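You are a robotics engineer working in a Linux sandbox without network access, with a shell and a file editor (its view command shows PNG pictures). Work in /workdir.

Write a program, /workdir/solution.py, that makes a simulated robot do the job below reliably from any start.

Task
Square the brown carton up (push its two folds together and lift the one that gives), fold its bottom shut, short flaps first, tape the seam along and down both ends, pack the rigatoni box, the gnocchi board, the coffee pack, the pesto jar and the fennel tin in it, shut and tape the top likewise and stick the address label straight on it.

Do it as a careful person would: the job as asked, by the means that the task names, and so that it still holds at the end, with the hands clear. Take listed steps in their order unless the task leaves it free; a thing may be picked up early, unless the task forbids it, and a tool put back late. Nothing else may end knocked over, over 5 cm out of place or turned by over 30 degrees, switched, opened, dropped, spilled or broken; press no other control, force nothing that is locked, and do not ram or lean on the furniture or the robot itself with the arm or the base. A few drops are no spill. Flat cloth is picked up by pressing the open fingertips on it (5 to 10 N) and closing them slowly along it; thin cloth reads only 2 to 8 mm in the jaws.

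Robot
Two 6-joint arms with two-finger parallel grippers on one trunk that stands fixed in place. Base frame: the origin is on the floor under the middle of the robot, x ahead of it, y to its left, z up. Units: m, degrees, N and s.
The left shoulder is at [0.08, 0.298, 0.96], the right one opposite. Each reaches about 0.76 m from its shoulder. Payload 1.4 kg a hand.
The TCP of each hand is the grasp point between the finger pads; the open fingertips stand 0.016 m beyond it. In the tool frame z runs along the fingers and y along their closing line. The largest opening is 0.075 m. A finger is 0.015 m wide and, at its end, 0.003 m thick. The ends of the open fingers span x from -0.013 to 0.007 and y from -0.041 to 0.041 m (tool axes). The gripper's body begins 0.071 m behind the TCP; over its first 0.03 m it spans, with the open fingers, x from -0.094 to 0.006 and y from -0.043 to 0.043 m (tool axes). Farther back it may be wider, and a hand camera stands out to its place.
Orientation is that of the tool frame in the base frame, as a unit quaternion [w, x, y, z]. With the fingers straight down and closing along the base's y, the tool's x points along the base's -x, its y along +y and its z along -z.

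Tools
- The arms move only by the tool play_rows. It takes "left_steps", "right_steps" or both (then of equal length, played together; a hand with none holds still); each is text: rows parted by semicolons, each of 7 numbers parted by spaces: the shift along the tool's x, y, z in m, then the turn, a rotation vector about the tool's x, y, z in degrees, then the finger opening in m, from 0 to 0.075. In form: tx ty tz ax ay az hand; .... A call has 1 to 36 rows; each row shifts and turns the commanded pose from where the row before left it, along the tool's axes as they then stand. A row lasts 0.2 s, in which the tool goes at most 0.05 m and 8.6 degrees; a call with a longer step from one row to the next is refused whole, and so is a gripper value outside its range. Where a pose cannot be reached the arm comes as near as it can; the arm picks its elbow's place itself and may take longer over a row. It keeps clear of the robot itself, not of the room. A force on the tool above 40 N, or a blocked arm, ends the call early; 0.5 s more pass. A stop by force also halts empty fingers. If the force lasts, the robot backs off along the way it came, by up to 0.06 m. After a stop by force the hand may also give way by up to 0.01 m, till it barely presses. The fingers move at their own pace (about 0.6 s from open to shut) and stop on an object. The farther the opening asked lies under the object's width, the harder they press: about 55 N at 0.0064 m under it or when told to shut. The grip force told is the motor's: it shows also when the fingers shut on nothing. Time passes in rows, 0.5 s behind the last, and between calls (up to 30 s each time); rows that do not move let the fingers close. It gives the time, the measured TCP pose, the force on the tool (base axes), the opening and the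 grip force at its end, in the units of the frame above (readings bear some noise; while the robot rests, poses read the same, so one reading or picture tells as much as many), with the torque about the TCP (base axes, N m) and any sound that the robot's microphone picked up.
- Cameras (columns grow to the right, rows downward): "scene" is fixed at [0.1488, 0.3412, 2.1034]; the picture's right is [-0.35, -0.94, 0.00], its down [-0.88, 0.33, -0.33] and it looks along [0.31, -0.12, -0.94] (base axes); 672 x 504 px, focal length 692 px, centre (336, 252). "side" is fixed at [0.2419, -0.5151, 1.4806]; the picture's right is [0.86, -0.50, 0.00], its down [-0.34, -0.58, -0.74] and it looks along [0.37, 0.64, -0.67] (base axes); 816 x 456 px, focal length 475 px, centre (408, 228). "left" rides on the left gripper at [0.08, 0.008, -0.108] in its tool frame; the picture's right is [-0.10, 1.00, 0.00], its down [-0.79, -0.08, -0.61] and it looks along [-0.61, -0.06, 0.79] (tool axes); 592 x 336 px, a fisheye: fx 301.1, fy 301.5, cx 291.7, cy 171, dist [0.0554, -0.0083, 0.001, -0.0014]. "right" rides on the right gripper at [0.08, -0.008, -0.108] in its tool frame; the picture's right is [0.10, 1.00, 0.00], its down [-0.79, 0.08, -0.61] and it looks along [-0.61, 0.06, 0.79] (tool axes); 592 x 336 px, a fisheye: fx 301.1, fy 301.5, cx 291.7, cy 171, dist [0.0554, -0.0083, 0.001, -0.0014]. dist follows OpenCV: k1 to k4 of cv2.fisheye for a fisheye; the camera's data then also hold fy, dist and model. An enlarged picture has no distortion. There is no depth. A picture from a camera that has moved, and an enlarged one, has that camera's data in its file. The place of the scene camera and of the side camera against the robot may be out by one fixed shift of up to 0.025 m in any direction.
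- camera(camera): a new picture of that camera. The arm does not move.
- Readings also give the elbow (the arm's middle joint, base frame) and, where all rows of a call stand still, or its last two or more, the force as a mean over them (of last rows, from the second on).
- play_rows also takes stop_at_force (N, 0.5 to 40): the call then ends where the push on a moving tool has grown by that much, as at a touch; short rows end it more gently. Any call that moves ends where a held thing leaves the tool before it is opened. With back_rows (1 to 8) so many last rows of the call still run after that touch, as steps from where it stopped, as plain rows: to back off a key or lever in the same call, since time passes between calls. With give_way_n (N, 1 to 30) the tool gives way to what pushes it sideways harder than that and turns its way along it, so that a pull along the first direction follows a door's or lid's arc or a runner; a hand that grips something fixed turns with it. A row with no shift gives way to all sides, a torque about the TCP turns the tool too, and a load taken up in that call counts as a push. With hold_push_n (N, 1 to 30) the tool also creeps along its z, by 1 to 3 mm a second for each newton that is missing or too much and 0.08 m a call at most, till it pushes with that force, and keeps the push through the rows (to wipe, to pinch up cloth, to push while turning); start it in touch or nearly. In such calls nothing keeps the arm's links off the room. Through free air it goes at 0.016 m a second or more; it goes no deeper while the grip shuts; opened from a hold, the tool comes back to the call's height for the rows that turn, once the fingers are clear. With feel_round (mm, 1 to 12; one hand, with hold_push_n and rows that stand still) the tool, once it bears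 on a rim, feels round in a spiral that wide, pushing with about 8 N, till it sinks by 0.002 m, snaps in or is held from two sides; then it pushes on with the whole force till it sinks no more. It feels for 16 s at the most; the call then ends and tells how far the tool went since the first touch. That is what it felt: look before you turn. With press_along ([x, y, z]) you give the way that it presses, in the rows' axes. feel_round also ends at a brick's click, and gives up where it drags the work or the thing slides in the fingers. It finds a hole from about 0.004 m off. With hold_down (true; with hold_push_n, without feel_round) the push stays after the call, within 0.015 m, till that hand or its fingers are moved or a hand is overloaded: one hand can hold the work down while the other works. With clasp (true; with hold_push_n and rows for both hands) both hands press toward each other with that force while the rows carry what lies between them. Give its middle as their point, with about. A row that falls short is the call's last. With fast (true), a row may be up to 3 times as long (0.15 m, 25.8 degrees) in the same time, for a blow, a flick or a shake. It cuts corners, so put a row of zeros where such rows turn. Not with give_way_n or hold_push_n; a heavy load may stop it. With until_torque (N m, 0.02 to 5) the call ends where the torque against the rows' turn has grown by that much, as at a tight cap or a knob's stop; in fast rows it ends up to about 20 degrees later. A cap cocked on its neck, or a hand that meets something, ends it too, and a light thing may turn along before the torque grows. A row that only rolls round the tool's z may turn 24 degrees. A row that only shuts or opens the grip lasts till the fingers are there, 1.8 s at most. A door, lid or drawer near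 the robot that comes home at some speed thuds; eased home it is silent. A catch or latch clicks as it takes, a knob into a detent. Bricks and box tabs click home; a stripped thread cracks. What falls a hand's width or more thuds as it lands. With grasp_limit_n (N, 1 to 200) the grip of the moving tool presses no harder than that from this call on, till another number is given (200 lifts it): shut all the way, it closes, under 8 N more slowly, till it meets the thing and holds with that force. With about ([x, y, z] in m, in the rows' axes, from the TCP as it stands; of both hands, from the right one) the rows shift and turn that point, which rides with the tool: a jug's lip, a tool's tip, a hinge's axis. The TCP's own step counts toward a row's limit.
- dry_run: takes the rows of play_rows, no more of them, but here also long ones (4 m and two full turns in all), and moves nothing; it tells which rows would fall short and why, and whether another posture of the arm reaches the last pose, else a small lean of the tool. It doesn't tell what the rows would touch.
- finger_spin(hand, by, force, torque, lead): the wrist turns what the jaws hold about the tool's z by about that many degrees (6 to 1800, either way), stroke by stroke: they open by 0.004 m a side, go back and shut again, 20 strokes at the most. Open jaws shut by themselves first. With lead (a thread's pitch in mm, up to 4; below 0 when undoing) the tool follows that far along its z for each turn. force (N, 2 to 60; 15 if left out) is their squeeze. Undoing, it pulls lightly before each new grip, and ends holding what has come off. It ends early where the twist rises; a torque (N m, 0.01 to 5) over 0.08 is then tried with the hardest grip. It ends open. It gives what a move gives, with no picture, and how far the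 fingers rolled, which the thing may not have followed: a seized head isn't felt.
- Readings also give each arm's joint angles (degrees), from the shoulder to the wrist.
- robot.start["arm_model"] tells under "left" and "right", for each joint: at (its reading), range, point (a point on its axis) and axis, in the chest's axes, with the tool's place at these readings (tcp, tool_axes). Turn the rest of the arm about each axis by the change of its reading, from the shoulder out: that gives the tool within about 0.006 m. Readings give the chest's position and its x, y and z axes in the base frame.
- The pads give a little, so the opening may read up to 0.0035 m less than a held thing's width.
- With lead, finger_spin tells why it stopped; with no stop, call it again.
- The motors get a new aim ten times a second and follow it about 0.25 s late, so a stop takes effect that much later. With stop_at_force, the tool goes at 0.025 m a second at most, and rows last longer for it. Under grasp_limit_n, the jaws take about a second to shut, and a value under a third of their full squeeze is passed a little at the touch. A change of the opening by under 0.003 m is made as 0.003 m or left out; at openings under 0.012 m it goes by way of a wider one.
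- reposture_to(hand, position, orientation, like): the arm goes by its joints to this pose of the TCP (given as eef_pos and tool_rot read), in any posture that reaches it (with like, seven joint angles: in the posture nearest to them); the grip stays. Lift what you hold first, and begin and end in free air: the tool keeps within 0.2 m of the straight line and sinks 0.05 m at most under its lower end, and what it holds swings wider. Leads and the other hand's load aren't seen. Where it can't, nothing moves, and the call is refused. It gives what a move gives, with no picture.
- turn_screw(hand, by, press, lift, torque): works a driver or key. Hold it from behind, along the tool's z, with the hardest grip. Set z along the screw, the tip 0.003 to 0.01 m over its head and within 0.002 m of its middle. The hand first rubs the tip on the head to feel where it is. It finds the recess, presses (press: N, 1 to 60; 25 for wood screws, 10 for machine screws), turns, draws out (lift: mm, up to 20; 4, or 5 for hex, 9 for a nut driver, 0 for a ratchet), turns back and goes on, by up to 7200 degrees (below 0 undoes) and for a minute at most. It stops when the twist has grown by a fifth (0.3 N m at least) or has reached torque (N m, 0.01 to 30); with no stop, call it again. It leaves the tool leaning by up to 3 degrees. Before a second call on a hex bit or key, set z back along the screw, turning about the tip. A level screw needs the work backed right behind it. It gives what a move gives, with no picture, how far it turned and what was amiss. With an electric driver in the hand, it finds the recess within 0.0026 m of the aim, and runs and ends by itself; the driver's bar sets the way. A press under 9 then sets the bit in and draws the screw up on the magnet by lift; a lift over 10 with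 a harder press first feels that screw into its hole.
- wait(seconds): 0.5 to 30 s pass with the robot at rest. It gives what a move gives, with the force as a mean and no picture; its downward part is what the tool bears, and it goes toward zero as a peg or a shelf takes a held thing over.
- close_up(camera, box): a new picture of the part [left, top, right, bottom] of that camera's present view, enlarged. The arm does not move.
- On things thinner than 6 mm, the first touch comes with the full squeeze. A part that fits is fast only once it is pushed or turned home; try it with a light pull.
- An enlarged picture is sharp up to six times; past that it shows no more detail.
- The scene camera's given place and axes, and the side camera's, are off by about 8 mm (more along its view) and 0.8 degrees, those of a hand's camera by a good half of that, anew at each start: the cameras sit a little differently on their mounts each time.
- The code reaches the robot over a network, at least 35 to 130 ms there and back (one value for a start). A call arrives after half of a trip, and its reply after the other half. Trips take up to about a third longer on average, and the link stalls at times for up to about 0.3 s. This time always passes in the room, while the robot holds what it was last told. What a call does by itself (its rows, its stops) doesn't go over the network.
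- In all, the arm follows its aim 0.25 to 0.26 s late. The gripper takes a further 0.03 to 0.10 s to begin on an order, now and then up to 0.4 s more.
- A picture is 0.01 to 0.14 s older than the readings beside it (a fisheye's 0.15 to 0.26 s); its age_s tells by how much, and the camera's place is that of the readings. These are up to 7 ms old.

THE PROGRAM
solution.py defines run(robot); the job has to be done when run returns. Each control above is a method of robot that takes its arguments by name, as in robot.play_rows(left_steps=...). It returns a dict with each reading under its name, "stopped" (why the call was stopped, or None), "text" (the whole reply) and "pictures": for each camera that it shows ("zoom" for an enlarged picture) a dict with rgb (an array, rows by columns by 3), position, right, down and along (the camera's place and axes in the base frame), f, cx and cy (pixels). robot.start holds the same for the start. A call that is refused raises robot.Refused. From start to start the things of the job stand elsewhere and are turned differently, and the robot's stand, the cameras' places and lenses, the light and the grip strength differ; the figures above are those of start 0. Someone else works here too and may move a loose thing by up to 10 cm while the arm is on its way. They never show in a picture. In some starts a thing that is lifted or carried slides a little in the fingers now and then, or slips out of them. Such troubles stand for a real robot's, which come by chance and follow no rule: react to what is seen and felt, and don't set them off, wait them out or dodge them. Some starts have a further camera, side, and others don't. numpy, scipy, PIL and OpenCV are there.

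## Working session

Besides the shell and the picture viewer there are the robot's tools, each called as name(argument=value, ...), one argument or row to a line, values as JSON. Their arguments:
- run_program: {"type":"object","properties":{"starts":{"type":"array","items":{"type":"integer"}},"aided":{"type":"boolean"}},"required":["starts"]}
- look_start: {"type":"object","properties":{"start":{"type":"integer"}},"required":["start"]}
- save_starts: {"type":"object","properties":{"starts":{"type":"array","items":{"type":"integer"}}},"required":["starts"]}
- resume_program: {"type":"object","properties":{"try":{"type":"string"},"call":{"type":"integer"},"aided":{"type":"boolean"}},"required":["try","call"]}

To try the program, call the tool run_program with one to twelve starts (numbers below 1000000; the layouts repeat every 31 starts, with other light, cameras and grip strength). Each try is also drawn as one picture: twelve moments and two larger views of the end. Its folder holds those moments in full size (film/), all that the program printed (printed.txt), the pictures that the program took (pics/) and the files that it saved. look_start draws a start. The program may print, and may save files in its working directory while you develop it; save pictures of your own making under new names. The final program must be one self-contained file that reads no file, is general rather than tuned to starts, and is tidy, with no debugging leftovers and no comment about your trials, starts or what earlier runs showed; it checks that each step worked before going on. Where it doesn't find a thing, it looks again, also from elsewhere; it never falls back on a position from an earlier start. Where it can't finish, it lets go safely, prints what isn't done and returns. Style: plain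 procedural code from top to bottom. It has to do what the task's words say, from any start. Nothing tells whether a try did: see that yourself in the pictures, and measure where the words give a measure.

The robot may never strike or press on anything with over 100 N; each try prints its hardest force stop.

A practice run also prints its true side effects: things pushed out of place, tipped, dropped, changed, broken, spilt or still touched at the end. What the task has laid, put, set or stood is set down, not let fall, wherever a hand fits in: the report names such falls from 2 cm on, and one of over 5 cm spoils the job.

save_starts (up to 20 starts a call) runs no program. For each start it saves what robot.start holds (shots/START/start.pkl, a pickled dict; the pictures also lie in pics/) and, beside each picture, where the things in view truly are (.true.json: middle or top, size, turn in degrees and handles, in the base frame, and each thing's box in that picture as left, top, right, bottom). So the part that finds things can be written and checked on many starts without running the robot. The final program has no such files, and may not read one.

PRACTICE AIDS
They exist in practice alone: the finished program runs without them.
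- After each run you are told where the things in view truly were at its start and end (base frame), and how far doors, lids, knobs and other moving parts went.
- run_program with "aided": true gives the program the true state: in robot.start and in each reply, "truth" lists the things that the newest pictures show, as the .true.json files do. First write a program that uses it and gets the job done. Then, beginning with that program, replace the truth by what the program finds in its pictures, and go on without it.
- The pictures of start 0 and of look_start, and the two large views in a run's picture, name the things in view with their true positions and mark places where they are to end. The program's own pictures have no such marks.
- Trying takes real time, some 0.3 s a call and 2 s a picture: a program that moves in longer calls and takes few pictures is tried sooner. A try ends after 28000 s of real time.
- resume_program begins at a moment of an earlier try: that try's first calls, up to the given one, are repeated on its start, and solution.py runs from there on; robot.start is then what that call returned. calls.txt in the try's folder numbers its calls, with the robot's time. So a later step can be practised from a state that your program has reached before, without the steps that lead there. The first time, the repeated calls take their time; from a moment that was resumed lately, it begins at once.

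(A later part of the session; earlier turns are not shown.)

```bash
cd /workdir && cat plan.py && sed -n 1,300p job.py
```

```text
CAMERA = vec(0.08, 0, -0.108)
REST = vec(8, -55, 130, 75, 90, 0)
ROLLER, HUB, HANDLE, GUN_MASS = 0.012, vec(-0.099, 0.06, 0), vec(-0.193, 0.036, -0.003), vec(-0.113, 0.045, 0)


def block(middle, yaw, length, breadth, top, bottom=TABLE):
    return vec(middle[0], middle[1], (top + bottom) / 2), rz(yaw), vec(length, breadth, top - bottom) / 2


STAND = block((0, 0), 0, 0.316, 0.86, 0.893, 0.82)


def loose_blocks(without=None):
    """The goods on the table, the label's feeder and the tape gun."""
    blocks = [block(at.p, at.yaw, GOODS[name].size[0], GOODS[name].size[-1], at.p[2])
              for name, at in S.goods.items() if name != without]
    if S.label:
        blocks.append(block(S.label.p + 0.026 * rz(S.label.yaw) @ X, S.label.yaw, 0.15, 0.14, 0.82))
    if S.gun:
        G = rz(S.gun.yaw)
        blocks += [block(S.gun.p, S.gun.yaw, 0.11, 0.11, 0.8), block(S.gun.p + G @ vec(-0.04, -0.035, 0), S.gun.yaw, 0.32, 0.06, 0.8)]
    return blocks


def room_blocks():
    """The table, the robot's stand, and all that lies to the left of the goods or behind them."""
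    return [block((0.5, 0), 0, 3, 3, TABLE, 0), STAND,
            block((0.5, S.bounds[1] + 0.5), 0, 3, 1, 2), block((S.bounds[0] + 0.5, 0.5), 0, 1, 1.2, 1.0)]


def carton_block(box):
    return block(box.c, heading(box.F), 2 * HALF_WIDE + 0.01, 2 * HALF_LONG + 0.01, box.c[2] + FLAP * cos(min(box.upper)))


def gaps(points, blocks):
    """How far each point is from the nearest block."""
    middle, F, half = (np.array(part) for part in zip(*blocks))
    d = np.abs(np.einsum("...mj,mjk->...mk", points[..., None, :] - middle, F)) - half
    return (np.linalg.norm(np.maximum(d, 0), axis=-1) + np.minimum(d.max(-1), 0)).min(-1)


def to_spare(hand, way):
    """How many degrees the joints have left at a waypoint; below 0, it is out of reach."""
    errors = S.errors[hand]
    q, spare = solve_arm(hand, way.p - errors[6:9], way.R)
    return min(spare + 3, (q - errors[:6] - LIMITS[:, 0]).min(), (LIMITS[:, 1] - q + errors[:6]).min(), q[2] - 24 + min(spare, 0))


def strain(pairs, blocks=()):
    """How many degrees the joints lack for these waypoints of the hands, plus the millimetres that they lack in room."""
    return sum(max(0, 3 - to_spare(h, way)) + 1000 * max(0, 0.028 - leeway(h, way, [STAND]))
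               + (1000 * max(0, 0.012 - leeway(h, way, blocks)) if blocks else 0) for pair in pairs for h, way in pair.items())


def cheapest(options, extra):
    """Of pairs of a cost and a choice, the one that costs least when the extra cost of its choice is added."""
    best = (np.inf, None)
    for cost, choice in sorted(options, key=lambda option: option[0]):
        if cost < best[0]:
            best = min(best, (cost + extra(choice), choice), key=lambda option: option[0])
    return best


def arm_balls(hand, way):
    """The arm from its elbow on, as middles and radii."""
    q = solve_arm(hand, way.p, way.R)[0]
    shoulder, elbow, pitch, wrist, _, _ = arm_points(hand, q)
    half = (0.075 if way.grip is None else way.grip) / 2
    fingers = [(x, s * y, z, r) for s in (1, -1) for x, y, z, r in
               ((0.003, half + 0.001, 0.012, 0.003), (-0.009, half + 0.001, 0.012, 0.003), (-0.004, half + 0.006, -0.015, 0.007),
                (-0.03, half + 0.006, -0.015, 0.007), (-0.012, half + 0.022, -0.058, 0.009), (-0.07, half + 0.022, -0.058, 0.009),
                (-0.005, 0.035, -0.083, 0.012), (-0.083, 0.035, -0.083, 0.012))]
    own = np.array(fingers + [(-0.044, 0, -0.125, 0.032), (-0.044, 0, -0.166, 0.035), (*CAMERA, 0.022)])
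    motor = wrist + 0.065 * unit(np.cross(np.cross(Z, pitch - shoulder), pitch - wrist))
    points = np.vstack([way.p + own[:, :3] @ way.R.T, motor, np.linspace(pitch, elbow, 5)])
    return points, np.r_[own[:, 3], 0.03, [0.042] * 5]


def leeway(hand, way, blocks):
    """The room between the arm and the blocks."""
    points, radii = arm_balls(hand, way)
    return (gaps(points, blocks) - radii).min()


def look_at(hand, target, distance, azimuths, blocks=()):
    """Takes a picture of the target with the hand's camera, from as steeply above as the arm allows."""
    blocks, now = [*blocks, *room_blocks(), *loose_blocks()], solve_arm(hand, *S.cmd[hand][:2])[0]

    def view(azimuth, tilt):
        R = tool(azimuth, tilt - 17)
        way = Way(target - distance * tool(azimuth, tilt) @ Z - R @ CAMERA, R, 0.075)
        swing = np.abs(solve_arm(hand, way.p, R)[0] - now).max()
        return tilt + 0.1 * swing + 9999 * max(0, 0.025 - leeway(hand, way, blocks)) + 50 * strain([{hand: way}]), way

    travel({hand: min((view(a, t) for a in azimuths for t in range(0, 61, 10)), key=lambda v: v[0])[1]}, rest=1)
    return snap(hand)


def free_spot(ideal, work, yaws=(0,), extra=lambda box: 0):
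    """The carton as near to the ideal as it stands well on the table, is clear of other things, and lets the hands work."""
    shifts, options = np.arange(-0.18, 0.181, 0.01), []
    moves = np.stack(np.meshgrid(shifts, shifts, [0.0]), -1).reshape(-1, 3)
    for yaw in yaws:
        box = moved(ideal, (0, 0, yaw))
        rim = np.array([on(box, a * HALF_WIDE, b * HALF_LONG, up) for a in (-1, -0.5, 0, 0.5, 1) for b in np.linspace(-1, 1, 7)
                        for up in (-WALL, -0.04, 0.02, FLAP)]) * vec(1, 1, 0) + (TABLE + 0.01) * Z
        gap = np.array([gaps(moves + point, loose_blocks()) for point in np.unique(rim.round(3), axis=0)]).min(0)
        short = np.maximum(S.edge + 0.09 - middle_of(box)[0], 0.19 - rim[:, 0].min()) - moves[:, 0]
        costs = np.linalg.norm(moves, axis=1) + 0.002 * abs(yaw) + 10 * np.maximum(0, 0.02 - gap) + 20 * np.maximum(0, short)
        options += [(costs[k], moved(box, moves[k])) for k in np.argsort(costs)[:250]]
    return cheapest(options, lambda box: 0.008 * (strain(work(box), loose_blocks()) + extra(box)))[1]


def watch(box):
    """Puts both hands up beside the carton, with their cameras on it."""
    middle = middle_of(box)
    travel({h: tip(vec(min(middle[0] - 0.07, 0.36), middle[1] + 0.21 * s, middle[2] + 0.17), tool(-65 * s, 28), 0.075)
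            for h, s in SIDE.items()}, rest=1)


def carton_pictures(box):
    return [snap("scene", middle_of(box), 0.25), snap("left"), snap("right")]


def go_to_rest(turn=0):
    rest = {h: Way(*arm_points(h, REST + vec(turn, 0, 0, 0, 0, 0))[4:], 0.075) for h in SIDE}
    away = {h: way for h, way in rest.items() if np.linalg.norm(way.p - S.cmd[h].p) > 0.001 or h in S.adrift}
    if away:
        travel(away)


def best_fit(pics, guesses, reach):
    """The best fit that begins at one of the guesses or, while none is good, within the reach of them."""
    steps = np.arange(-reach, reach + 0.01, 0.06)
    shifts = sorted(((x, y, 0) for x in steps for y in steps), key=np.linalg.norm) + [(0, 0, 20), (0, 0, -20)]
    fits = []
    for shift in shifts:
        fits += [fit_carton(pics, moved(box, shift)) for box in guesses]
        if max(fit.support for fit in fits) > 0.6:
            break
    return max(fits, key=lambda fit: fit.support)


def locate(*guesses):
    """Looks where the carton is and how it stands. If it isn't near a guess, looks for it with the arms out of the way."""
    for _ in range(2):
        watch(guesses[0])
        fit = best_fit(carton_pictures(guesses[0]), guesses, 0.06)
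        if fit.support > 0.42:
            S.around = [carton_block(fit.box)]
            return fit
        go_to_rest()
        guesses = [best_fit([snap("scene", middle_of(guesses[0]), 0.4)], guesses, 0.18).box]
    raise Unfinished("the carton is not to be seen as it should stand")


OTHER = {"left": "right", "right": "left"}
INNER_FINGER = TIP + 0.039 * Y


def need(result, what):
    if not result:
        raise Unfinished(what)
    return result


def both(pairs):
    return {h: [pair[h] for pair in pairs] for h in SIDE}


def put_back(hand):
    """Sets what the hand holds down where it was taken."""
    source, here = S.sources[hand], Way(*pose(hand), 0)
    if np.linalg.norm((source.p - here.p)[:2]) > 0.03:
        high = max(here.p[2] + 0.08, 1.0 if hand == "right" else 0.85)
        play({hand: [raised(here, high - here.p[2])]}, step=0.015)
        play({hand: swing_path(hand, raised(source, high - source.p[2]))}, step=0.02, swing=5)
    play({hand: [raised(source, 0.02)]}, step=0.02)
    play({hand: [source]}, step=0.008, rest=1)


def back_off():
    """Puts back what the hands hold, opens them and draws them back and up."""
    call("wait", seconds=1)
    for hand in SIDE:
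        with suppress(Stopped):
            if hand in S.sources and width(hand) > 0.015:
                put_back(hand)
        unload(hand)
        way = Way(*pose(hand), max(S.cmd[hand].grip, min(0.075, width(hand) + 0.015)))
        with suppress(Stopped):
            if np.linalg.norm(way.p - arm_points(hand, REST)[4]) > 0.1:
                play({hand: [S.cmd[hand]._replace(grip=way.grip)]}, rest=2)
                play({hand: [drawn_back(way, 0.04), raised(drawn_back(way, 0.07), max(0.02, 0.96 - way.p[2]))]}, step=0.015)


def unload(hand):
    S.point[hand], S.load[hand] = TIP, (0.0, ZERO)
    S.sources.pop(hand, None)


def tried(action, *args):
    """Runs an action; if a move of it is stopped, the hands back off."""
    try:
        action(*args)
        return True
    except Stopped as why:
        print("Stopped:", why)
        back_off()
        return False


def study_postures(hand, box, count=10):
    """Varied postures of one arm from which its camera sees most of the flat carton's outline."""
    random, s, middle = np.random.default_rng(4), SIDE[hand], middle_of(box)
    corners = middle + footprint((0.28, 0.41), heading(box.F))
    rim = np.array([np.linspace(a, b, 10) for a, b in zip(corners, np.roll(corners, 1, 0))])
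    lens, (p0, R0), postures = S.robot.start["pictures"][hand], S.first[hand], []
    for _ in range(20000):
        p = middle + vec(random.uniform(-0.15, 0.1), s * random.uniform(-0.05, 0.28), random.uniform(0.15, 0.3))
        R = (rz(bearing(p - vec(0.06, 0.3 * s, 0))) @ ry(-random.uniform(-15, 45)) @ rx(random.uniform(-45, 45))
             @ DOWN @ rz(random.uniform(-100, 100)))
        q, spare = solve_arm(hand, p, R)
        eye = p + R @ CAMERA
        if spare < 6 or not 0.26 < p[0] < 0.56 or eye[2] < 0.93 or eye[0] < 0.2 or max(p[1], eye[1]) > 0.34:
            continue
        u, v = (project(shifted(lens, eye, R @ R0.T), rim) - (lens["cx"], 0)).T
        seen = (np.abs(u) < 285) & (v > 5) & ((v < 140) | (v < 280) & ((np.abs(u) > v - 60) | (np.abs(u) < 60)))
        if (seen.sum(0) >= 3).sum() >= 3 and seen.sum() >= 22:
            postures.append(q)
        if len(postures) == count:
            break
    order = [REST]
    while postures:
        order.append(postures.pop(np.argmin([np.abs(q - order[-1]).max() for q in postures])))
    return order[1:]


def study_carton():
    """Finds the flat carton and learns from many views of it how far the arms and cameras are from their readings."""
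    play({h: joint_path(h, REST) for h in SIDE}, step=0.04, rest=1)
    for _ in range(3):
        S.overview = snap("scene")
        box = find_flat_carton(S.overview)
        if not box:
            continue
        pics, high = [snap("scene", middle_of(box))], vec(0, -10, -15, 0, 0, 0)
        for hand in SIDE:
            postures = need(study_postures(hand, box), "the flat carton is out of the hands' sight")
            play({hand: joint_path(hand, (REST + postures[0]) / 2 + high)}, step=0.045, swing=8)
            for q in postures:
                play({hand: joint_path(hand, q)}, step=0.045, swing=8, rest=2)
                pics.append(snap(hand))
            play({hand: joint_path(hand, (REST + q) / 2 + high, REST)}, step=0.045, swing=8)
        box, support = calibrate(pics, box)
        S.cmd = {h: Way(*true_pose(h, *S.sent[h], S.errors[h]), 0.075) for h in SIDE}
        again = fit_carton([snap("scene", middle_of(box))], box)
        if min(support.values()) > 0.45 and again.support > 0.4 and np.linalg.norm(again.box.c - box.c) < 0.004:
            return box
    raise Unfinished("the flat carton was not found")


def find_gun(close):
    """Finds the tape gun's hub and yaw; with close, or where the scene camera doesn't show it, by the right hand's camera."""
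    near = S.gun.p if S.gun else vec(S.edge + 0.25, -0.45, TABLE + 0.05)
    pic = snap("scene")
    for shift in (0, 0, 0.08, -0.08, 0, None):
        hub = find_hub(pic, near, 0.2)
        handle = find_handle(pic, hub.p)
        log('gun %.2f %.2f' % (hub.score, handle.score))
        if hub.score > 0.8:
            near = hub.p
        if hub.score > 0.9 and handle.score > 1.1 and not close:
            return Find(handle.p + rz(handle.yaw) @ vec(0.128, 0.024, 0), handle.yaw, handle.score)
        if shift is not None:
            pic, close = look_at("right", near + vec(-0.07, shift * (hub.score < 0.8) - 0.012, 0), 0.29, (-80, 100), S.around), False
    raise Unfinished("the tape gun was not found")


def on_table(P):
    """Where goods may lie: within the left arm's reach."""
    return np.hypot(P[..., 0] - 0.06, P[..., 1] - 0.3) < 0.77


def widen_bounds():
    """Where goods lie there is table, so the wall and whatever stands behind them are farther off."""
    for name, at in S.goods.items():
        S.bounds = np.maximum(S.bounds, (at.p + footprint(GOODS[name].size, at.yaw)).max(0)[:2] + 0.035)


def survey(box):
    """Notes where the table ends and where the other things lie."""
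    pic = snap("scene")
    S.edge = min(near_table_edge(pic), middle_of(box)[0] - 0.09)
    flat = [block(middle_of(box), heading(box.F), 0.28, 0.41, 1.0)]
    for name in GOODS:
        found = find_good(pic, name, (0.48, 0.15), (0.29, 0.4), allowed=lambda P: on_table(P) & (gaps(P, flat) > 0.015))
        if found.score > 1.0:
            S.goods[name] = found
    found = find_label(pic, (0.65, -0.3), (0.22, 0.22), LABEL_LEVEL)
    S.label = found if found.score > 1.2 else None
    S.bounds = vec(max(0.68, S.edge + 0.46), 0.44)
    widen_bounds()
    S.gun, S.roller = find_gun(False), -GUN_GRASP.T @ HANDLE


def at_left_fold(base, angle, newtons, off=0.0, up=0.0):
    """The shut left fingers on the table against the lower fold. The base is the middle of the wall that lies there."""
    down = min(newtons, ramp(angle, [10, 30, 45], [10, 2, 0]))
    return tip(on(base, 0, 0.127 + off, up + ramp(angle, [35, 60], [0.001, 0.006])),
               base.F @ rx(-ramp(angle, [65, 95], [17, 32])) @ DOWN, 0, base.F @ vec(0, -newtons, -down))


def toward_left_fold(base, angle):
    return base.F @ unit(vec(0, 0.24 + 0.17 * cos(angle), -0.17 * sin(angle)))


def at_right_fold(base, angle, newtons, lift=0.006, off=0.0, up=0.0):
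    """The side of the shut right fingers against the fold that rises; they push toward the other fold."""
    R = base.F @ ry(-min(12, angle / 5)) @ rx(ramp(angle, [20, 80], [0, -15])) @ DOWN
    depth = ramp(angle, [0, 35, 90], [0.006 - lift, 0.012, 0.016])
    fold = on(base, 0, -0.12 - 0.173 * cos(angle) - 0.003 * sin(angle) - off, 0.003 + 0.173 * sin(angle) + up)
    return tip(fold + R @ vec(0, -0.003 - 0.16 * depth, depth), R, 0, newtons * toward_left_fold(base, angle))


def round_right_fold(base, angle, newtons=0.0, down=0.0, off=0.0, back=0.0):
    """The open right fingers with the risen fold between their tips. Past square, the left one rests on top."""
    R, depth = base.F @ ry(-10) @ rx(30) @ DOWN, ramp(angle, [85, 97], [0.022, 0.032])
    finger = on(base, 0, -0.125 - 0.17 * cos(angle) + depth * cos(max(angle, 60)) / sin(max(angle, 60)) - off, 0.008 + 0.17 * sin(angle) - depth)
    return tip(finger + R @ vec(0, 0.0325, -back), R, 0.065, newtons * toward_left_fold(base, angle) - down * Z)


def base_of(box):
    F = rz(heading(box.F))
    return Box(middle_of(box) * vec(1, 1, 0) + TABLE * Z + 0.085 * cos(box.angle) * F @ Y, F)


def lying_on(base, angles):
    return [lying(on(base, 0, -0.085 * cos(angle), 0), heading(base.F), angle) for angle in angles]


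def break_creases(base, newtons):
    """Pushes the two folds together and lifts the right one, till the walls have their first bend."""
    travel({"left": at_left_fold(base, 2, 0, 0.004, 0.1), "right": at_right_fold(base, 2, 0, 0, 0.008, 0.1)})
    play({"left": [at_left_fold(base, 2, 0, 0.004, 0.004)], "right": [at_right_fold(base, 2, 0, 0, 0.008)]}, step=0.02, rest=1)
    play({"left": [at_left_fold(base, 2, 0, 0.002)._replace(push=-8 * Z)]}, step=0.006)
    play({"left": [at_left_fold(base, 2, part * newtons) for part in (0.3, 0.6, 1)],
          "right": [at_right_fold(base, 2, part * newtons, lift) for part, lift in ((0.3, 0), (0.6, 0.002), (1, 0.008))]}, step=0.008, rest=1)
    peek('push')
    play(both([{"left": at_left_fold(base, angle, newtons), "right": at_right_fold(base, angle, newtons)} for angle in (4, 6, 8)]), step=0.005)
    peek('eight')
    arc = ((12, 0.85 * newtons), (20, 0.6 * newtons), (35, 15), (50, 11), (62, 9), (75, 8))
    play({"left": [at_left_fold(base, min(angle, 35), 0.8 * push) for angle, push in arc],
          "right": [at_right_fold(base, *at) for at in arc]}, step=0.012, rest=4)
    peek('eighty')
    gave = np.linalg.norm(contact("right") - contact("right", S.cmd["right"])) < 0.03
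    back = ((60, 5), (45, 3), (30, 1), (20, 0, 0.006, 0.01)) if gave else ((35, 10), (15, 10), (2, 10), (2, 0, 0.006, 0.01))
    play({"left": [at_left_fold(base, 35, push) for push in ((5, 3, 1) if gave else (10, 10, 10))] + [at_left_fold(base, 30, 0, 0.008, 0.01)],
          "right": [at_right_fold(base, *at) for at in back]}, step=0.02)
    play({h: [raised(S.cmd[h], 0.13)] for h in SIDE})


def roomy_base(base, start):
    """Where the carton should slide to while its walls are swung, so that both arms have room."""
    def cost(slid):
        backing = at_left_fold(slid, 95, 0)
        return (strain([{"left": backing, "right": round_right_fold(slid, 138)}])
                + 500 * max(0, 0.04 - leeway("left", backing, loose_blocks())) + 40 * abs(slid.c[1] + 0.04))

    return min((base._replace(c=on(base, 0, -by, 0)) for by in np.arange(0, 0.01 + 0.15 * max(0, cos(start)), 0.01)), key=cost)


def swing_walls(base, start, end):
    """Swings the walls well past square, so that they spring back to about square, while the base slides to the end."""
    travel({"left": at_left_fold(base, start, 0, 0.03, 0.15), "right": raised(round_right_fold(base, start, 0, 0, 0.018, 0.05), 0.06, 0.065)})
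    play({"left": [at_left_fold(base, start, 0, 0.012, 0.02), at_left_fold(base, start, 0, 0.004)],
          "right": [round_right_fold(base, start, 0, 0, 0.018, back) for back in (0.05, 0)]}, step=0.02)
    peek('cage')
    arc = [(base._replace(c=base.c + ramp(t, [0.3, 0.8], [0, 1]) * (end.c - base.c)), ramp(t, [0, 1], [start, 92]), ramp(t, [0, 0.7], [2, 8]))
           for t in np.linspace(0, 1, 11)]
    play({"left": [at_left_fold(*at) for at in arc], "right": [round_right_fold(*at) for at in arc]}, step=0.012, rest=1)
    peek('ninety')
    base = end
    play({"left": [at_left_fold(base, 100, 4)], "right": [round_right_fold(base, 100, 6, 7)]}, step=0.008, rest=1)
    peek('hundred')
    last = S.cmd["left"]
    play({"left": [Way(drawn_back(last, by).p + 0.5 * by * base.F @ Y, last.R) for by in (0.01, 0.06, 0.15)],
          "right": [round_right_fold(base, angle, 3, 11) for angle in (102, 106, 112)]}, step=0.015)
    play({"right": [round_right_fold(base, angle, 1, ramp(angle, [112, 135], [12, 8])) for angle in (118, 126, 132, 139)]}, step=0.012, rest=1)
    peek('over')
    call("wait", seconds=5)
    play({"right": [round_right_fold(base, angle, 0, ramp(angle, [95, 130], [0, 5])) for angle in range(130, 79, -10)]
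          + [round_right_fold(base, 80, 0, 0, 0.015, back) for back in (0, 0.07)]}, step=0.02)


def square_up(box):
    forces = iter((38, 42, 46, 46))
    for _ in range(7):
        base = base_of(box)
        if box.angle < 10:
            tried(break_creases, base, need(next(forces, 0), "the folds do not give"))
            fit = locate(*lying_on(base, (20, 2, 35)))
        else:
            end = roomy_base(base, box.angle)
            tried(swing_walls, base, box.angle, end)
            fit = locate(*lying_on(end, (88, 65, 45)), box)
        box = lying(middle_of(fit.box), heading(fit.box.F), max(2.0, fit.shape[0]))
        if 72 < box.angle < 108:
            return lying(middle_of(box), heading(box.F))
    raise Unfinished("the walls do not stay square")


def clasping(middle, yaw, pitches, half, newtons=0.0):
    """Both hands, with shut fingers against the short walls. The pitch is one for both, or one for each."""
    F = rz(yaw)
    return {h: tip(middle + F @ vec(0, s * half, 0), F @ ry(-pitch) @ rx(-s * 30) @ DOWN, 0, -s * newtons * F @ Y)
            for (h, s), pitch in zip(SIDE.items(), np.broadcast_to(pitches, 2))}


def easy_pitches(places, half, liked=35):
    """The pitch for each hand that suits it best at all these places, which are a middle and a yaw each."""
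    return [cheapest([(0.05 * abs(pitch - liked), pitch) for pitch in range(10, 61, 10)],
                     lambda pitch: strain([{h: clasping(p, yaw, pitch, half)[h]} for p, yaw in places], loose_blocks()))[1] for h in SIDE]


def over_clasp(point, yaw):
    return clasping(point + 0.1 * Z, yaw, easy_pitches([(point + 0.1 * Z, yaw)], 0.17), 0.17)


def clasp(point, yaw, pitches, newtons):
    travel(over_clasp(point, yaw))
    play(both([clasping(point, yaw, pitches, 0.145)]))
    play(both([clasping(point, yaw, pitches, 0.124), clasping(point, yaw, pitches, 0.124, newtons)]), step=0.007, rest=2)


def unclasp(point, yaw, pitches):
    play(both([clasping(point, yaw, pitches, 0.124), clasping(point, yaw, pitches, 0.15)]), step=0.012)
    play(both([over_clasp(point, yaw)]))


def shift_carton(box, goal):
    """Takes the carton between both hands to another place and turns it. Once it is packed, it slides there."""
    a, b = (middle_of(at) + 0.015 * Z for at in (box, goal))
    yaws, (newtons, lift) = (heading(box.F), heading(goal.F)), (11, 0) if S.packed else (7, 0.015)
    pitches = easy_pitches(list(zip((a, b), yaws)), 0.14)
    clasp(a, yaws[0], pitches, newtons)
    play(both([clasping(a + t * (b - a) + lift * Z, ramp(t, [0, 1], yaws), pitches, 0.124, newtons) for t in np.linspace(0, 1, 8)]),
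         step=0.012, swing=5)
    play(both([clasping(b - 0.002 * Z, yaws[1], pitches, 0.124, newtons)]), step=0.006, rest=1)
    peek('shifted')
    unclasp(b, yaws[1], pitches)


def holding(box):
```

```bash
cd /workdir && sed -n 300,640p job.py
```

```text
def holding(box):
    place = middle_of(box) + 0.015 * Z, heading(box.F)
    return [clasping(*place, easy_pitches([place], 0.14), 0.14)]


def bring_carton(box, goal):
    """Shifts the carton till it is seen at the goal."""
    for _ in range(3):
        if np.linalg.norm(box.c - goal.c) < 0.02 and abs(heading(box.F) - heading(goal.F)) < 5:
            break
        box = locate(*[goal] if tried(shift_carton, box, goal) else [box, goal]).box
    return box


def tipping(box, hold):
    return [clasping(on(box, hold[0], 0, hold[1]), heading(box.F), 62, 0.14)]


def tip_over(box, goal, hold):
    """Takes the carton by its short walls at the hold (across, up), turns it a quarter forward and sets it down."""
    a, b = (on(at, hold[0], 0, hold[1]) for at in (box, goal))
    yaws = heading(box.F), heading(goal.F)
    clasp(a, yaws[0], 62, 7)
    peek('clasp')
    high = max(a[2], b[2]) + 0.055
    path = [(0, min(high, a[2] + 0.06), 55), (0.6, high, 30), (1, high - 0.02, -5)]
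    play(both([clasping(vec(*(a + t * (b - a))[:2], z), ramp(t, [0, 1], yaws), pitch, 0.124, 7) for t, z, pitch in path]),
         step=0.015, swing=5, rest=2)
    peek('hang')
    play(both([clasping(b, yaws[1], -5, 0.124, 7)]), step=0.008, rest=2)
    unclasp(b, yaws[1], -5)


def stand_on_flaps(box):
    """Stands the squared carton on its top flaps, with its bottom up."""
    hold = (0, 0.03 - WALL / 2)
    for _ in range(3):
        if strain(tipping(box, hold), loose_blocks()) > 4:
            box = bring_carton(box, free_spot(lying((0.43, -0.05), 0), lambda at: tipping(at, hold)))
        goal = free_spot(standing((0.42, -0.04), 0), folding, (0, -10, 10))
        tried(tip_over, box, goal, hold)
        box = locate(goal, lying(on(goal, 0.03, 0, 0), heading(goal.F)), box).box
        if not is_lying(box):
            return box
    raise Unfinished("the carton does not stand")


def turn_upright(box):
    """Turns the carton onto its taped bottom, a quarter turn at a time."""
    first, second = (-0.03, -0.006 - WALL / 2), (0, 0.035 - WALL / 2)
    for _ in range(5):
        if is_lying(box):
            goal = packing_spot()
            tried(tip_over, box, goal, second)
            box = locate(goal, lying(on(goal, 0.03, 0, 0), heading(goal.F), lower=SHUT), box).box
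        else:
            if strain(tipping(box, first), loose_blocks()) > 4:
                box = bring_carton(box, free_spot(standing((0.44, -0.08), 0, SHUT), lambda at: tipping(at, first) + holding(at)))
            goal = free_spot(lying((0.44, -0.08), 0, lower=SHUT), lambda at: tipping(at, second))
            tried(tip_over, box, Box(on(goal, 0, 0, -WALL), goal.F @ ry(180)), first)
            box = locate(goal, standing(on(goal, 0, 0, -0.02), heading(goal.F), lower=SHUT), box).box
        if box.lower == SHUT and not is_lying(box):
            return bring_carton(box, packing_spot())
    raise Unfinished("the carton does not get onto its bottom")


def on_short_flap(box, hand, angle, newtons=0.0, off=0.0):
    """The open fingers on the outside of a short flap, pushing square to it."""
    s, radius = SIDE[hand], ramp(angle, [30, 75], [0.06, 0.05])
    along, up = HALF_LONG - radius * sin(angle) + (0.007 + off) * cos(angle), radius * cos(angle) + 0.003 * sin(angle) - 0.0035
    return tip(on(box, 0, s * along, up), box.F @ tool(-90 * s, ramp(angle, [60, 120], [32, 20])), 0.06,
               newtons * box.F @ vec(0, -s * cos(angle), -sin(angle)))


def on_short_flaps(box, angle, newtons=0.0, off=0.0):
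    return {h: on_short_flap(box, h, angle, newtons, off) for h in SIDE}


def astride(box, lean, gap, up, along=0.085, down=0.0):
    """Both hands astride the ends of the far long flap, with their inner fingertips over the short flaps."""
    L = box.F @ ry(-lean)
    return {h: tip(on(box, HALF_WIDE - 0.037 - 0.2 * max(up, 0), s * along, up) + (gap / 2 + 0.0015) * L @ X,
                   L @ tool(-90 * s, 60), gap, -down * Z) for h, s in SIDE.items()}


def on_long_flap(box, hand, angle, radius, along, off=0.0, push=ZERO):
    """The shut left fingers on the outside of the near flap, or the inner one of the open right fingers on the far flap.

    When that flap is flat, the outer finger stands behind the far wall."""
    s = SIDE[hand]
    across = HALF_WIDE - radius * sin(angle) + (0.006 + off) * cos(angle)
    point = on(box, -s * across, along, radius * cos(angle) + (0.004 + off) * sin(angle))
    if hand == "left":
        return tip(point, box.F @ ry(-15) @ tool(-90, 45), 0, box.F @ push)
    R = box.F @ ry(-15) @ tool(90, 45, 42)
    return Way(point - R @ INNER_FINGER, R, 0.075, box.F @ push)


def fold_short_flaps(box):
    """Bends both short flaps in at once, step by step as they give, and on past flat so that they lose their spring."""
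    travel(on_short_flaps(box, 0, 0, 0.05))
    play(both([on_short_flaps(box, 0, 0, 0.015), on_short_flaps(box, 5, 3)]), step=0.015)
    for _ in range(14):
        left, right = ((contact(h) - box.c) @ box.F for h in SIDE)
        angle = np.degrees(np.arctan2(HALF_LONG + 0.006 - (left[1] - right[1]) / 2, (left[2] + right[2]) / 2 + 0.001))
        push = np.mean([effort(h) @ unit(on_short_flap(box, h, angle, 1).push) for h in SIDE])
        if angle > 108:
            break
        play(both([on_short_flaps(box, min(angle + 14, 120), np.clip(push, 3, 14))]), step=0.008)
    else:
        raise Stopped("the short flaps do not go down")
    peek('bent')
    play(both([on_short_flaps(box, a, ramp(a, [60, 105], [0, 3])) for a in range(105, -1, -15)]), step=0.025)


def lean_far_flap(box):
    """Holds the short flaps down and bends the far flap over them, so that it keeps them down."""
    play(both([astride(box, 25, 0.075, 0.075, 0.18), astride(box, 15, 0.075, 0.05, 0.14)]))
    play(both([astride(box, 15, 0.075, 0.035, 0.105), astride(box, 15, 0.075, 0.018, 0.09, 3),
               astride(box, 15, 0.075, -0.006, down=9)]), step=0.01, rest=1)
    peek('in')
    play(both([astride(box, lean, gap, ramp(lean, [15, 72], [-0.006, 0.002]), down=9)
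               for lean, gap in ((30, 0.07), (45, 0.06), (60, 0.045), (66, 0.033), (70, 0.022), (72, 0.0125))]),
         step=0.006, swing=4, rest=2)
    peek('lean')
    call("wait", seconds=8)
    play(both([astride(box, 70, 0.025, 0.002, down=7), astride(box, 64, 0.045, 0.001, down=5),
               astride(box, 55, 0.075, 0.0, down=3), astride(box, 50, 0.075, 0.014)]), step=0.006, swing=4, rest=1)
    peek('open')
    play(both([astride(box, 50, 0.075, 0.018, 0.14), astride(box, 45, 0.075, 0.06, 0.2)]), step=0.02)
    peek('out')


def flap_way(box, hand, angle, newtons=0.0, off=0.0):
    push = newtons * vec(SIDE[hand] * cos(angle), 0, -sin(angle))
    along = ramp(angle, [30, 90], [-0.015, 0.015]) if hand == "left" else -0.005
    return on_long_flap(box, hand, angle, ramp(angle, [30, 80], [0.068, 0.052]), along, off, push)


def press_long_flap(box, hand, backing):
    """Bends a long flap flat, always pushing square to it, while the other hand holds the carton at its waypoint."""
    s, other = SIDE[hand], OTHER[hand]
    for _ in range(14):
        held = box._replace(c=on(box, ((contact(other) - contact(other, backing)) @ box.F)[0], 0, 0))
        across, _, up = (contact(hand) - held.c) @ box.F
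        angle = np.degrees(np.arctan2(HALF_WIDE + s * across + 0.004, up - 0.004))
        normal = box.F @ vec(s * cos(angle + 5), 0, -sin(angle + 5))
        push = np.clip(effort(hand) @ normal, 3, 14) * normal
        if angle > 83:
            break
        play({hand: [flap_way(held, hand, min(angle + 14, 90))._replace(push=push)],
              other: [backing._replace(push=backing.push - 0.8 * push * vec(1, 1, 0))]}, step=0.008)
    play({hand: [flap_way(box, hand, 90, 18)], other: [backing]}, step=0.01, rest=1)


def fold_long_flaps(box):
    """Presses the far flap flat while the left hand backs the carton, then the near flap."""
    S.point["right"] = INNER_FINGER
    play({"left": [on_long_flap(box, "left", 0, 0.06, 0.17, 0.03)] + [on_long_flap(box, "left", 0, 0.012, 0, off) for off in (0.025, 0.001)],
          "right": [on_long_flap(box, "right", 30, 0.08, -0.15, 0.035)] + [flap_way(box, "right", 30, 0, off) for off in (0.03, 0.005)]})
    press_long_flap(box, "right", S.cmd["left"])
    peek('far')
    backing = on_long_flap(box, "right", 90, 0.062, -0.005, 0, vec(0, 0, -18))
    play({"left": [on_long_flap(box, "left", 0, 0.012, 0, 0.015), flap_way(box, "left", 0, 0, 0.015), flap_way(box, "left", 0)],
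          "right": [S.cmd["right"], backing]})
    press_long_flap(box, "left", backing)
    peek('near')
    call("wait", seconds=8)
    play(both([{h: flap_way(box, h, *at) for h in SIDE} for at in ((88, 8), (72, 4), (55, 0), (45, 0, 0.015))]
              + [{h: on_long_flap(box, h, 45, 0.08, 0.17 * s, 0.04) for h, s in SIDE.items()}]), step=0.02)
    S.point["right"] = TIP
    peek('free')


def folding(box):
    return [astride(box, 15, 0.075, 0.035, 0.105), astride(box, 72, 0.0125, 0.002), {h: flap_way(box, h, 90) for h in SIDE},
            {"left": on_long_flap(box, "left", 0, 0.012, 0), "right": flap_way(box, "right", 30)}, on_short_flaps(box, 120)]


def fold_flaps(box):
    """Folds the upper flaps in, the short ones first. The long ones spring back part of the way."""
    box, far = bring_carton(box, free_spot(standing((0.42, -0.04 - 0.02 * bool(S.packed)), 0, lower=box.lower), folding, (0, -10, 10))), 0
    for _ in range(3):
        if far > 18 or tried(fold_short_flaps, box) and tried(lean_far_flap, box):
            tried(fold_long_flaps, box)
        _, box, (_, near, far, *_) = locate(*(box._replace(upper=upper) for upper in (SPRUNG, (5, 40, 88, 88), (5, 5, 25, 25))))
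        if min(near, far) > 35:
            return box._replace(upper=SPRUNG)
    raise Unfinished("the flaps do not stay folded")


GUN_GRASP = tool(180, -20)


def at_handle(yaw, hand_yaw, up=0.0, grip=None):
    """The right hand at the handle of the gun, as it lies when turned to that yaw about its roll."""
    return Way(vec(*S.gun.p[:2], TABLE + 0.029 + up) + rz(yaw) @ (HANDLE - HUB), rz(hand_yaw) @ GUN_GRASP, grip)


def gun_yaw_in_reach():
    yaw = S.gun.yaw
    while solve_arm("right", *at_handle(yaw, yaw)[:2])[0][5] - S.errors["right"][5] > 113 and yaw < S.gun.yaw + 40:
        yaw += 1
    return yaw


def fetch_gun():
    """Swings the handle round to where the wrist can take it, grips it and lifts the gun."""
    S.gun = find_gun(True)
    yaw, held = S.gun.yaw, gun_yaw_in_reach()
    travel({"right": at_handle(yaw, held - 3, 0.14, 0.07)}, rest=1)
    seen = find_handle(snap("right"), S.gun.p)
    log('handle %.2f' % seen.score, ((seen.p - S.gun.p) @ rz(yaw) * 1000 + vec(128, 24, 0))[:2].round(0), wrap(seen.yaw - yaw))
    play({"right": [at_handle(yaw, held - 3, up) for up in (0.05, 0)]}, rest=1)
    play({"right": [at_handle((yaw + held) / 2, held, 0, 0.05), at_handle(held, held, 0, 0.035), at_handle(held, held, 0, 0)]},
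         step=0.008, rest=4, grasp_limit_n=200)
    if not 0.018 < width("right") < 0.027:
        raise Stopped("the gun's handle is not in the jaws")
    S.point["right"] = S.roller = -GUN_GRASP.T @ HANDLE
    S.sources["right"] = S.cmd["right"]
    S.load["right"] = (4.8, S.point["right"] + GUN_GRASP.T @ GUN_MASS)
    play({"right": [at_handle(held, held, 0.05)]}, step=0.012)
    play({"right": [at_handle(held, held, 0.24)]})


def return_gun():
    yaw, held = S.gun.yaw, gun_yaw_in_reach()
    play({"right": swing_path("right", at_handle(held, held, 0.24)) + [at_handle(held, held, 0.04)]}, step=0.02, swing=5)
    play({"right": [at_handle(held, held)]}, step=0.008, rest=1)
    unload("right")
    play({"right": [at_handle(held, held, 0, 0.03), at_handle((yaw + held) / 2, held, 0, 0.04),
                    at_handle(yaw - 4, held - 3, 0, 0.05), at_handle(yaw, held - 3, 0, 0.07)]}, step=0.008, rest=1)
    play({"right": [at_handle(yaw, held - 3, 0.05), at_handle(yaw, held, 0.22)]})


def gun_way(box, along, up, slope, forward=0.0, down=0.0):
    """The roller's middle over the seam, with the handle raised by slope from the way that the tape is laid."""
    nose = box.F @ vec(0, -cos(slope), -sin(slope))
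    axle = -box.F @ X
    R = np.column_stack([nose, np.cross(axle, nose), axle]) @ GUN_GRASP
    return Way(on(box, 0, along, up) - R @ S.roller, R, None, box.F @ vec(0, forward, -down))


def across_seam(box, up, grip, newtons=0.0):
    return tip(on(box, 0, 0.085, up), box.F @ tool(-90, 40), grip, -newtons * Z)


def beside_seam(box, up, newtons=0.0, forward=0.0):
    return tip(on(box, 0.064, 0, up), tool(-95, 65), 0, box.F @ vec(0, forward, -newtons))


def roller_along(box):
    return ((contact("right") - box.c) @ box.F)[1]


def hold_flaps(box):
    travel({"left": across_seam(box, 0.1, 0.07)})
    play({"left": [across_seam(box, 0.06, 0.07)]})
    play({"left": [across_seam(box, 0.04, 0.07), across_seam(box, 0.02, 0.06, 10), across_seam(box, 0.003, 0.045, 20)]}, step=0.01, rest=2)


def taping(box):
    return [{"left": across_seam(box, 0.003, 0.045)}, {"left": beside_seam(box, 0.004)}] + [
        {"right": gun_way(box, *at)} for at in ((-0.155, 0.02, 95), (-0.155, -0.058, 98), (0.14, 0.012, 42), (0.14, -0.055, 42))]


def lay_tape(box):
    """Rolls the tape up the right wall, along the seam and down the left wall, and cuts it."""
    end, top = HALF_LONG + ROLLER, ROLLER + 0.0016
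    hold_flaps(box)
    play({"right": swing_path("right", gun_way(box, -end - 0.02, top + 0.03, 92))}, step=0.03, swing=6)
    play({"right": [gun_way(box, -end - 0.02, -0.058, 98)]}, step=0.015)
    peek('ready')
    play({"right": [gun_way(box, -end, -0.058, 98), gun_way(box, -end, -0.058, 98, 8)]}, step=0.008, rest=1)
    S.into = box.F @ Y
    guide("right", [gun_way(box, roller_along(box), up, 98, 8) for up in (-0.05, -0.028, -0.011)], step=0.008)
    peek('wall')
    edge = roller_along(box)
    log('edge %.0f' % (1000 * (edge + end)))
    box = box._replace(c=on(box, 0, edge + end, 0))
    play({"right": [gun_way(box, -end, -0.004, 98, 3), gun_way(box, -end + 0.003, top, 98, 1.5),
                    gun_way(box, -end + 0.017, top + 0.002, 98, 2)]}, step=0.005)
    guide("right", [gun_way(box, along, top, 98, 0, 8) for along in (-end + 0.02, -0.09)], step=0.012, rest=1)
    sunk = on(box, 0, 0, top)[2] - contact("right")[2]
    log('sunk %.0f' % (1000 * sunk))
    S.point["right"] = S.roller = S.roller - sunk * GUN_GRASP.T @ X
    guide("right", [gun_way(box, along, top, 98, 0, 8) for along in (-0.04, 0.015)], step=0.012)
    peek('half')
    play({"left": [across_seam(box, 0.003, 0.045), across_seam(box, 0.04, 0.045), drawn_back(across_seam(box, 0.05, 0), 0.06),
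                   beside_seam(box, 0.08)._replace(p=beside_seam(box, 0.08).p + 0.18 * Y)]}, step=0.025)
    guide("right", [gun_way(box, along, top, slope, 0, 8) for along, slope in
                    ((0.04, 85), (0.065, 70), (0.088, 55), (0.108, 43))], step=0.012, swing=5)
    peek('top')
    play({"left": [beside_seam(box, 0.04), beside_seam(box, 0.012)]})
    play({"left": [beside_seam(box, 0.004), beside_seam(box, 0.004, 25)]}, step=0.01)
    play({"right": [gun_way(box, 0.11, top + 0.001, 42, 1), gun_way(box, end + 0.007, top - 0.002, 42, 1),
                    gun_way(box, end + 0.007, -0.011, 42, 0, 1)]}, step=0.006, rest=1)
    peek('over')
    play({"left": [beside_seam(box, 0.004, 25, 3)], "right": [gun_way(box, end, -0.012, 42, -6, 1)]}, step=0.007, rest=1)
    log('far wall %.0f' % (1000 * (roller_along(box) - end)))
    S.into = -box.F @ Y
    guide("right", [gun_way(box, roller_along(box), up, 42, -6) for up in (-0.02, -0.04, -0.054)], step=0.008)
    peek('down')
    cut_tape(box)


def cut_tape(box):
    """Tips the gun till its blade is heard to go through the tape, and takes both hands off the carton."""
    S.snapped, wall = False, roller_along(box)
    for off, up, slope, push in ((0.002, -0.056, 52, 4), (0.004, -0.058, 58, 2), (0.008, -0.06, 64, 0), (0.014, -0.062, 70, 0),
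                                 (0.035, -0.07, 70, 0), (0.06, -0.075, 70, 0)):
        play({"right": [gun_way(box, wall + off, up, slope, -push)]}, step=0.006, swing=4, rest=1)
        if S.snapped:
            break
    else:
        raise Stopped("the tape is not cut")
    log('cut', slope, '%.0f' % (1000 * (wall - HALF_LONG - ROLLER)))
    play({"right": [gun_way(box, wall + max(off, 0.04), up + 0.01, 42), gun_way(box, wall + 0.05, 0.05, 50)]}, step=0.015)
    play({"left": [beside_seam(box, 0.004), beside_seam(box, 0.05), raised(drawn_back(beside_seam(box, 0.05), 0.15), 0.05)]})
    play({"right": [gun_way(box, 0.05, 0.1, 70)]})


def tape_seam(box):
    """Tapes the upper seam and puts the gun back. The tape holds if the flaps then stay flat."""
    for _ in range(3):
        box = bring_carton(box, free_spot(standing((0.42, -0.12), 50, SPRUNG, box.lower), lambda at: taping(at) + holding(at), (0, 4)))
        mark('turn%d' % bool(S.packed))
        laid = tried(fetch_gun) and tried(lay_tape, box)
        if laid:
            tried(return_gun)
        box = locate(box._replace(upper=SHUT), box).box
        inspect(box, 'tape%d' % bool(S.packed))
        if box.upper == SHUT:
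            return box
    raise Unfinished("the tape does not hold the flaps")
```

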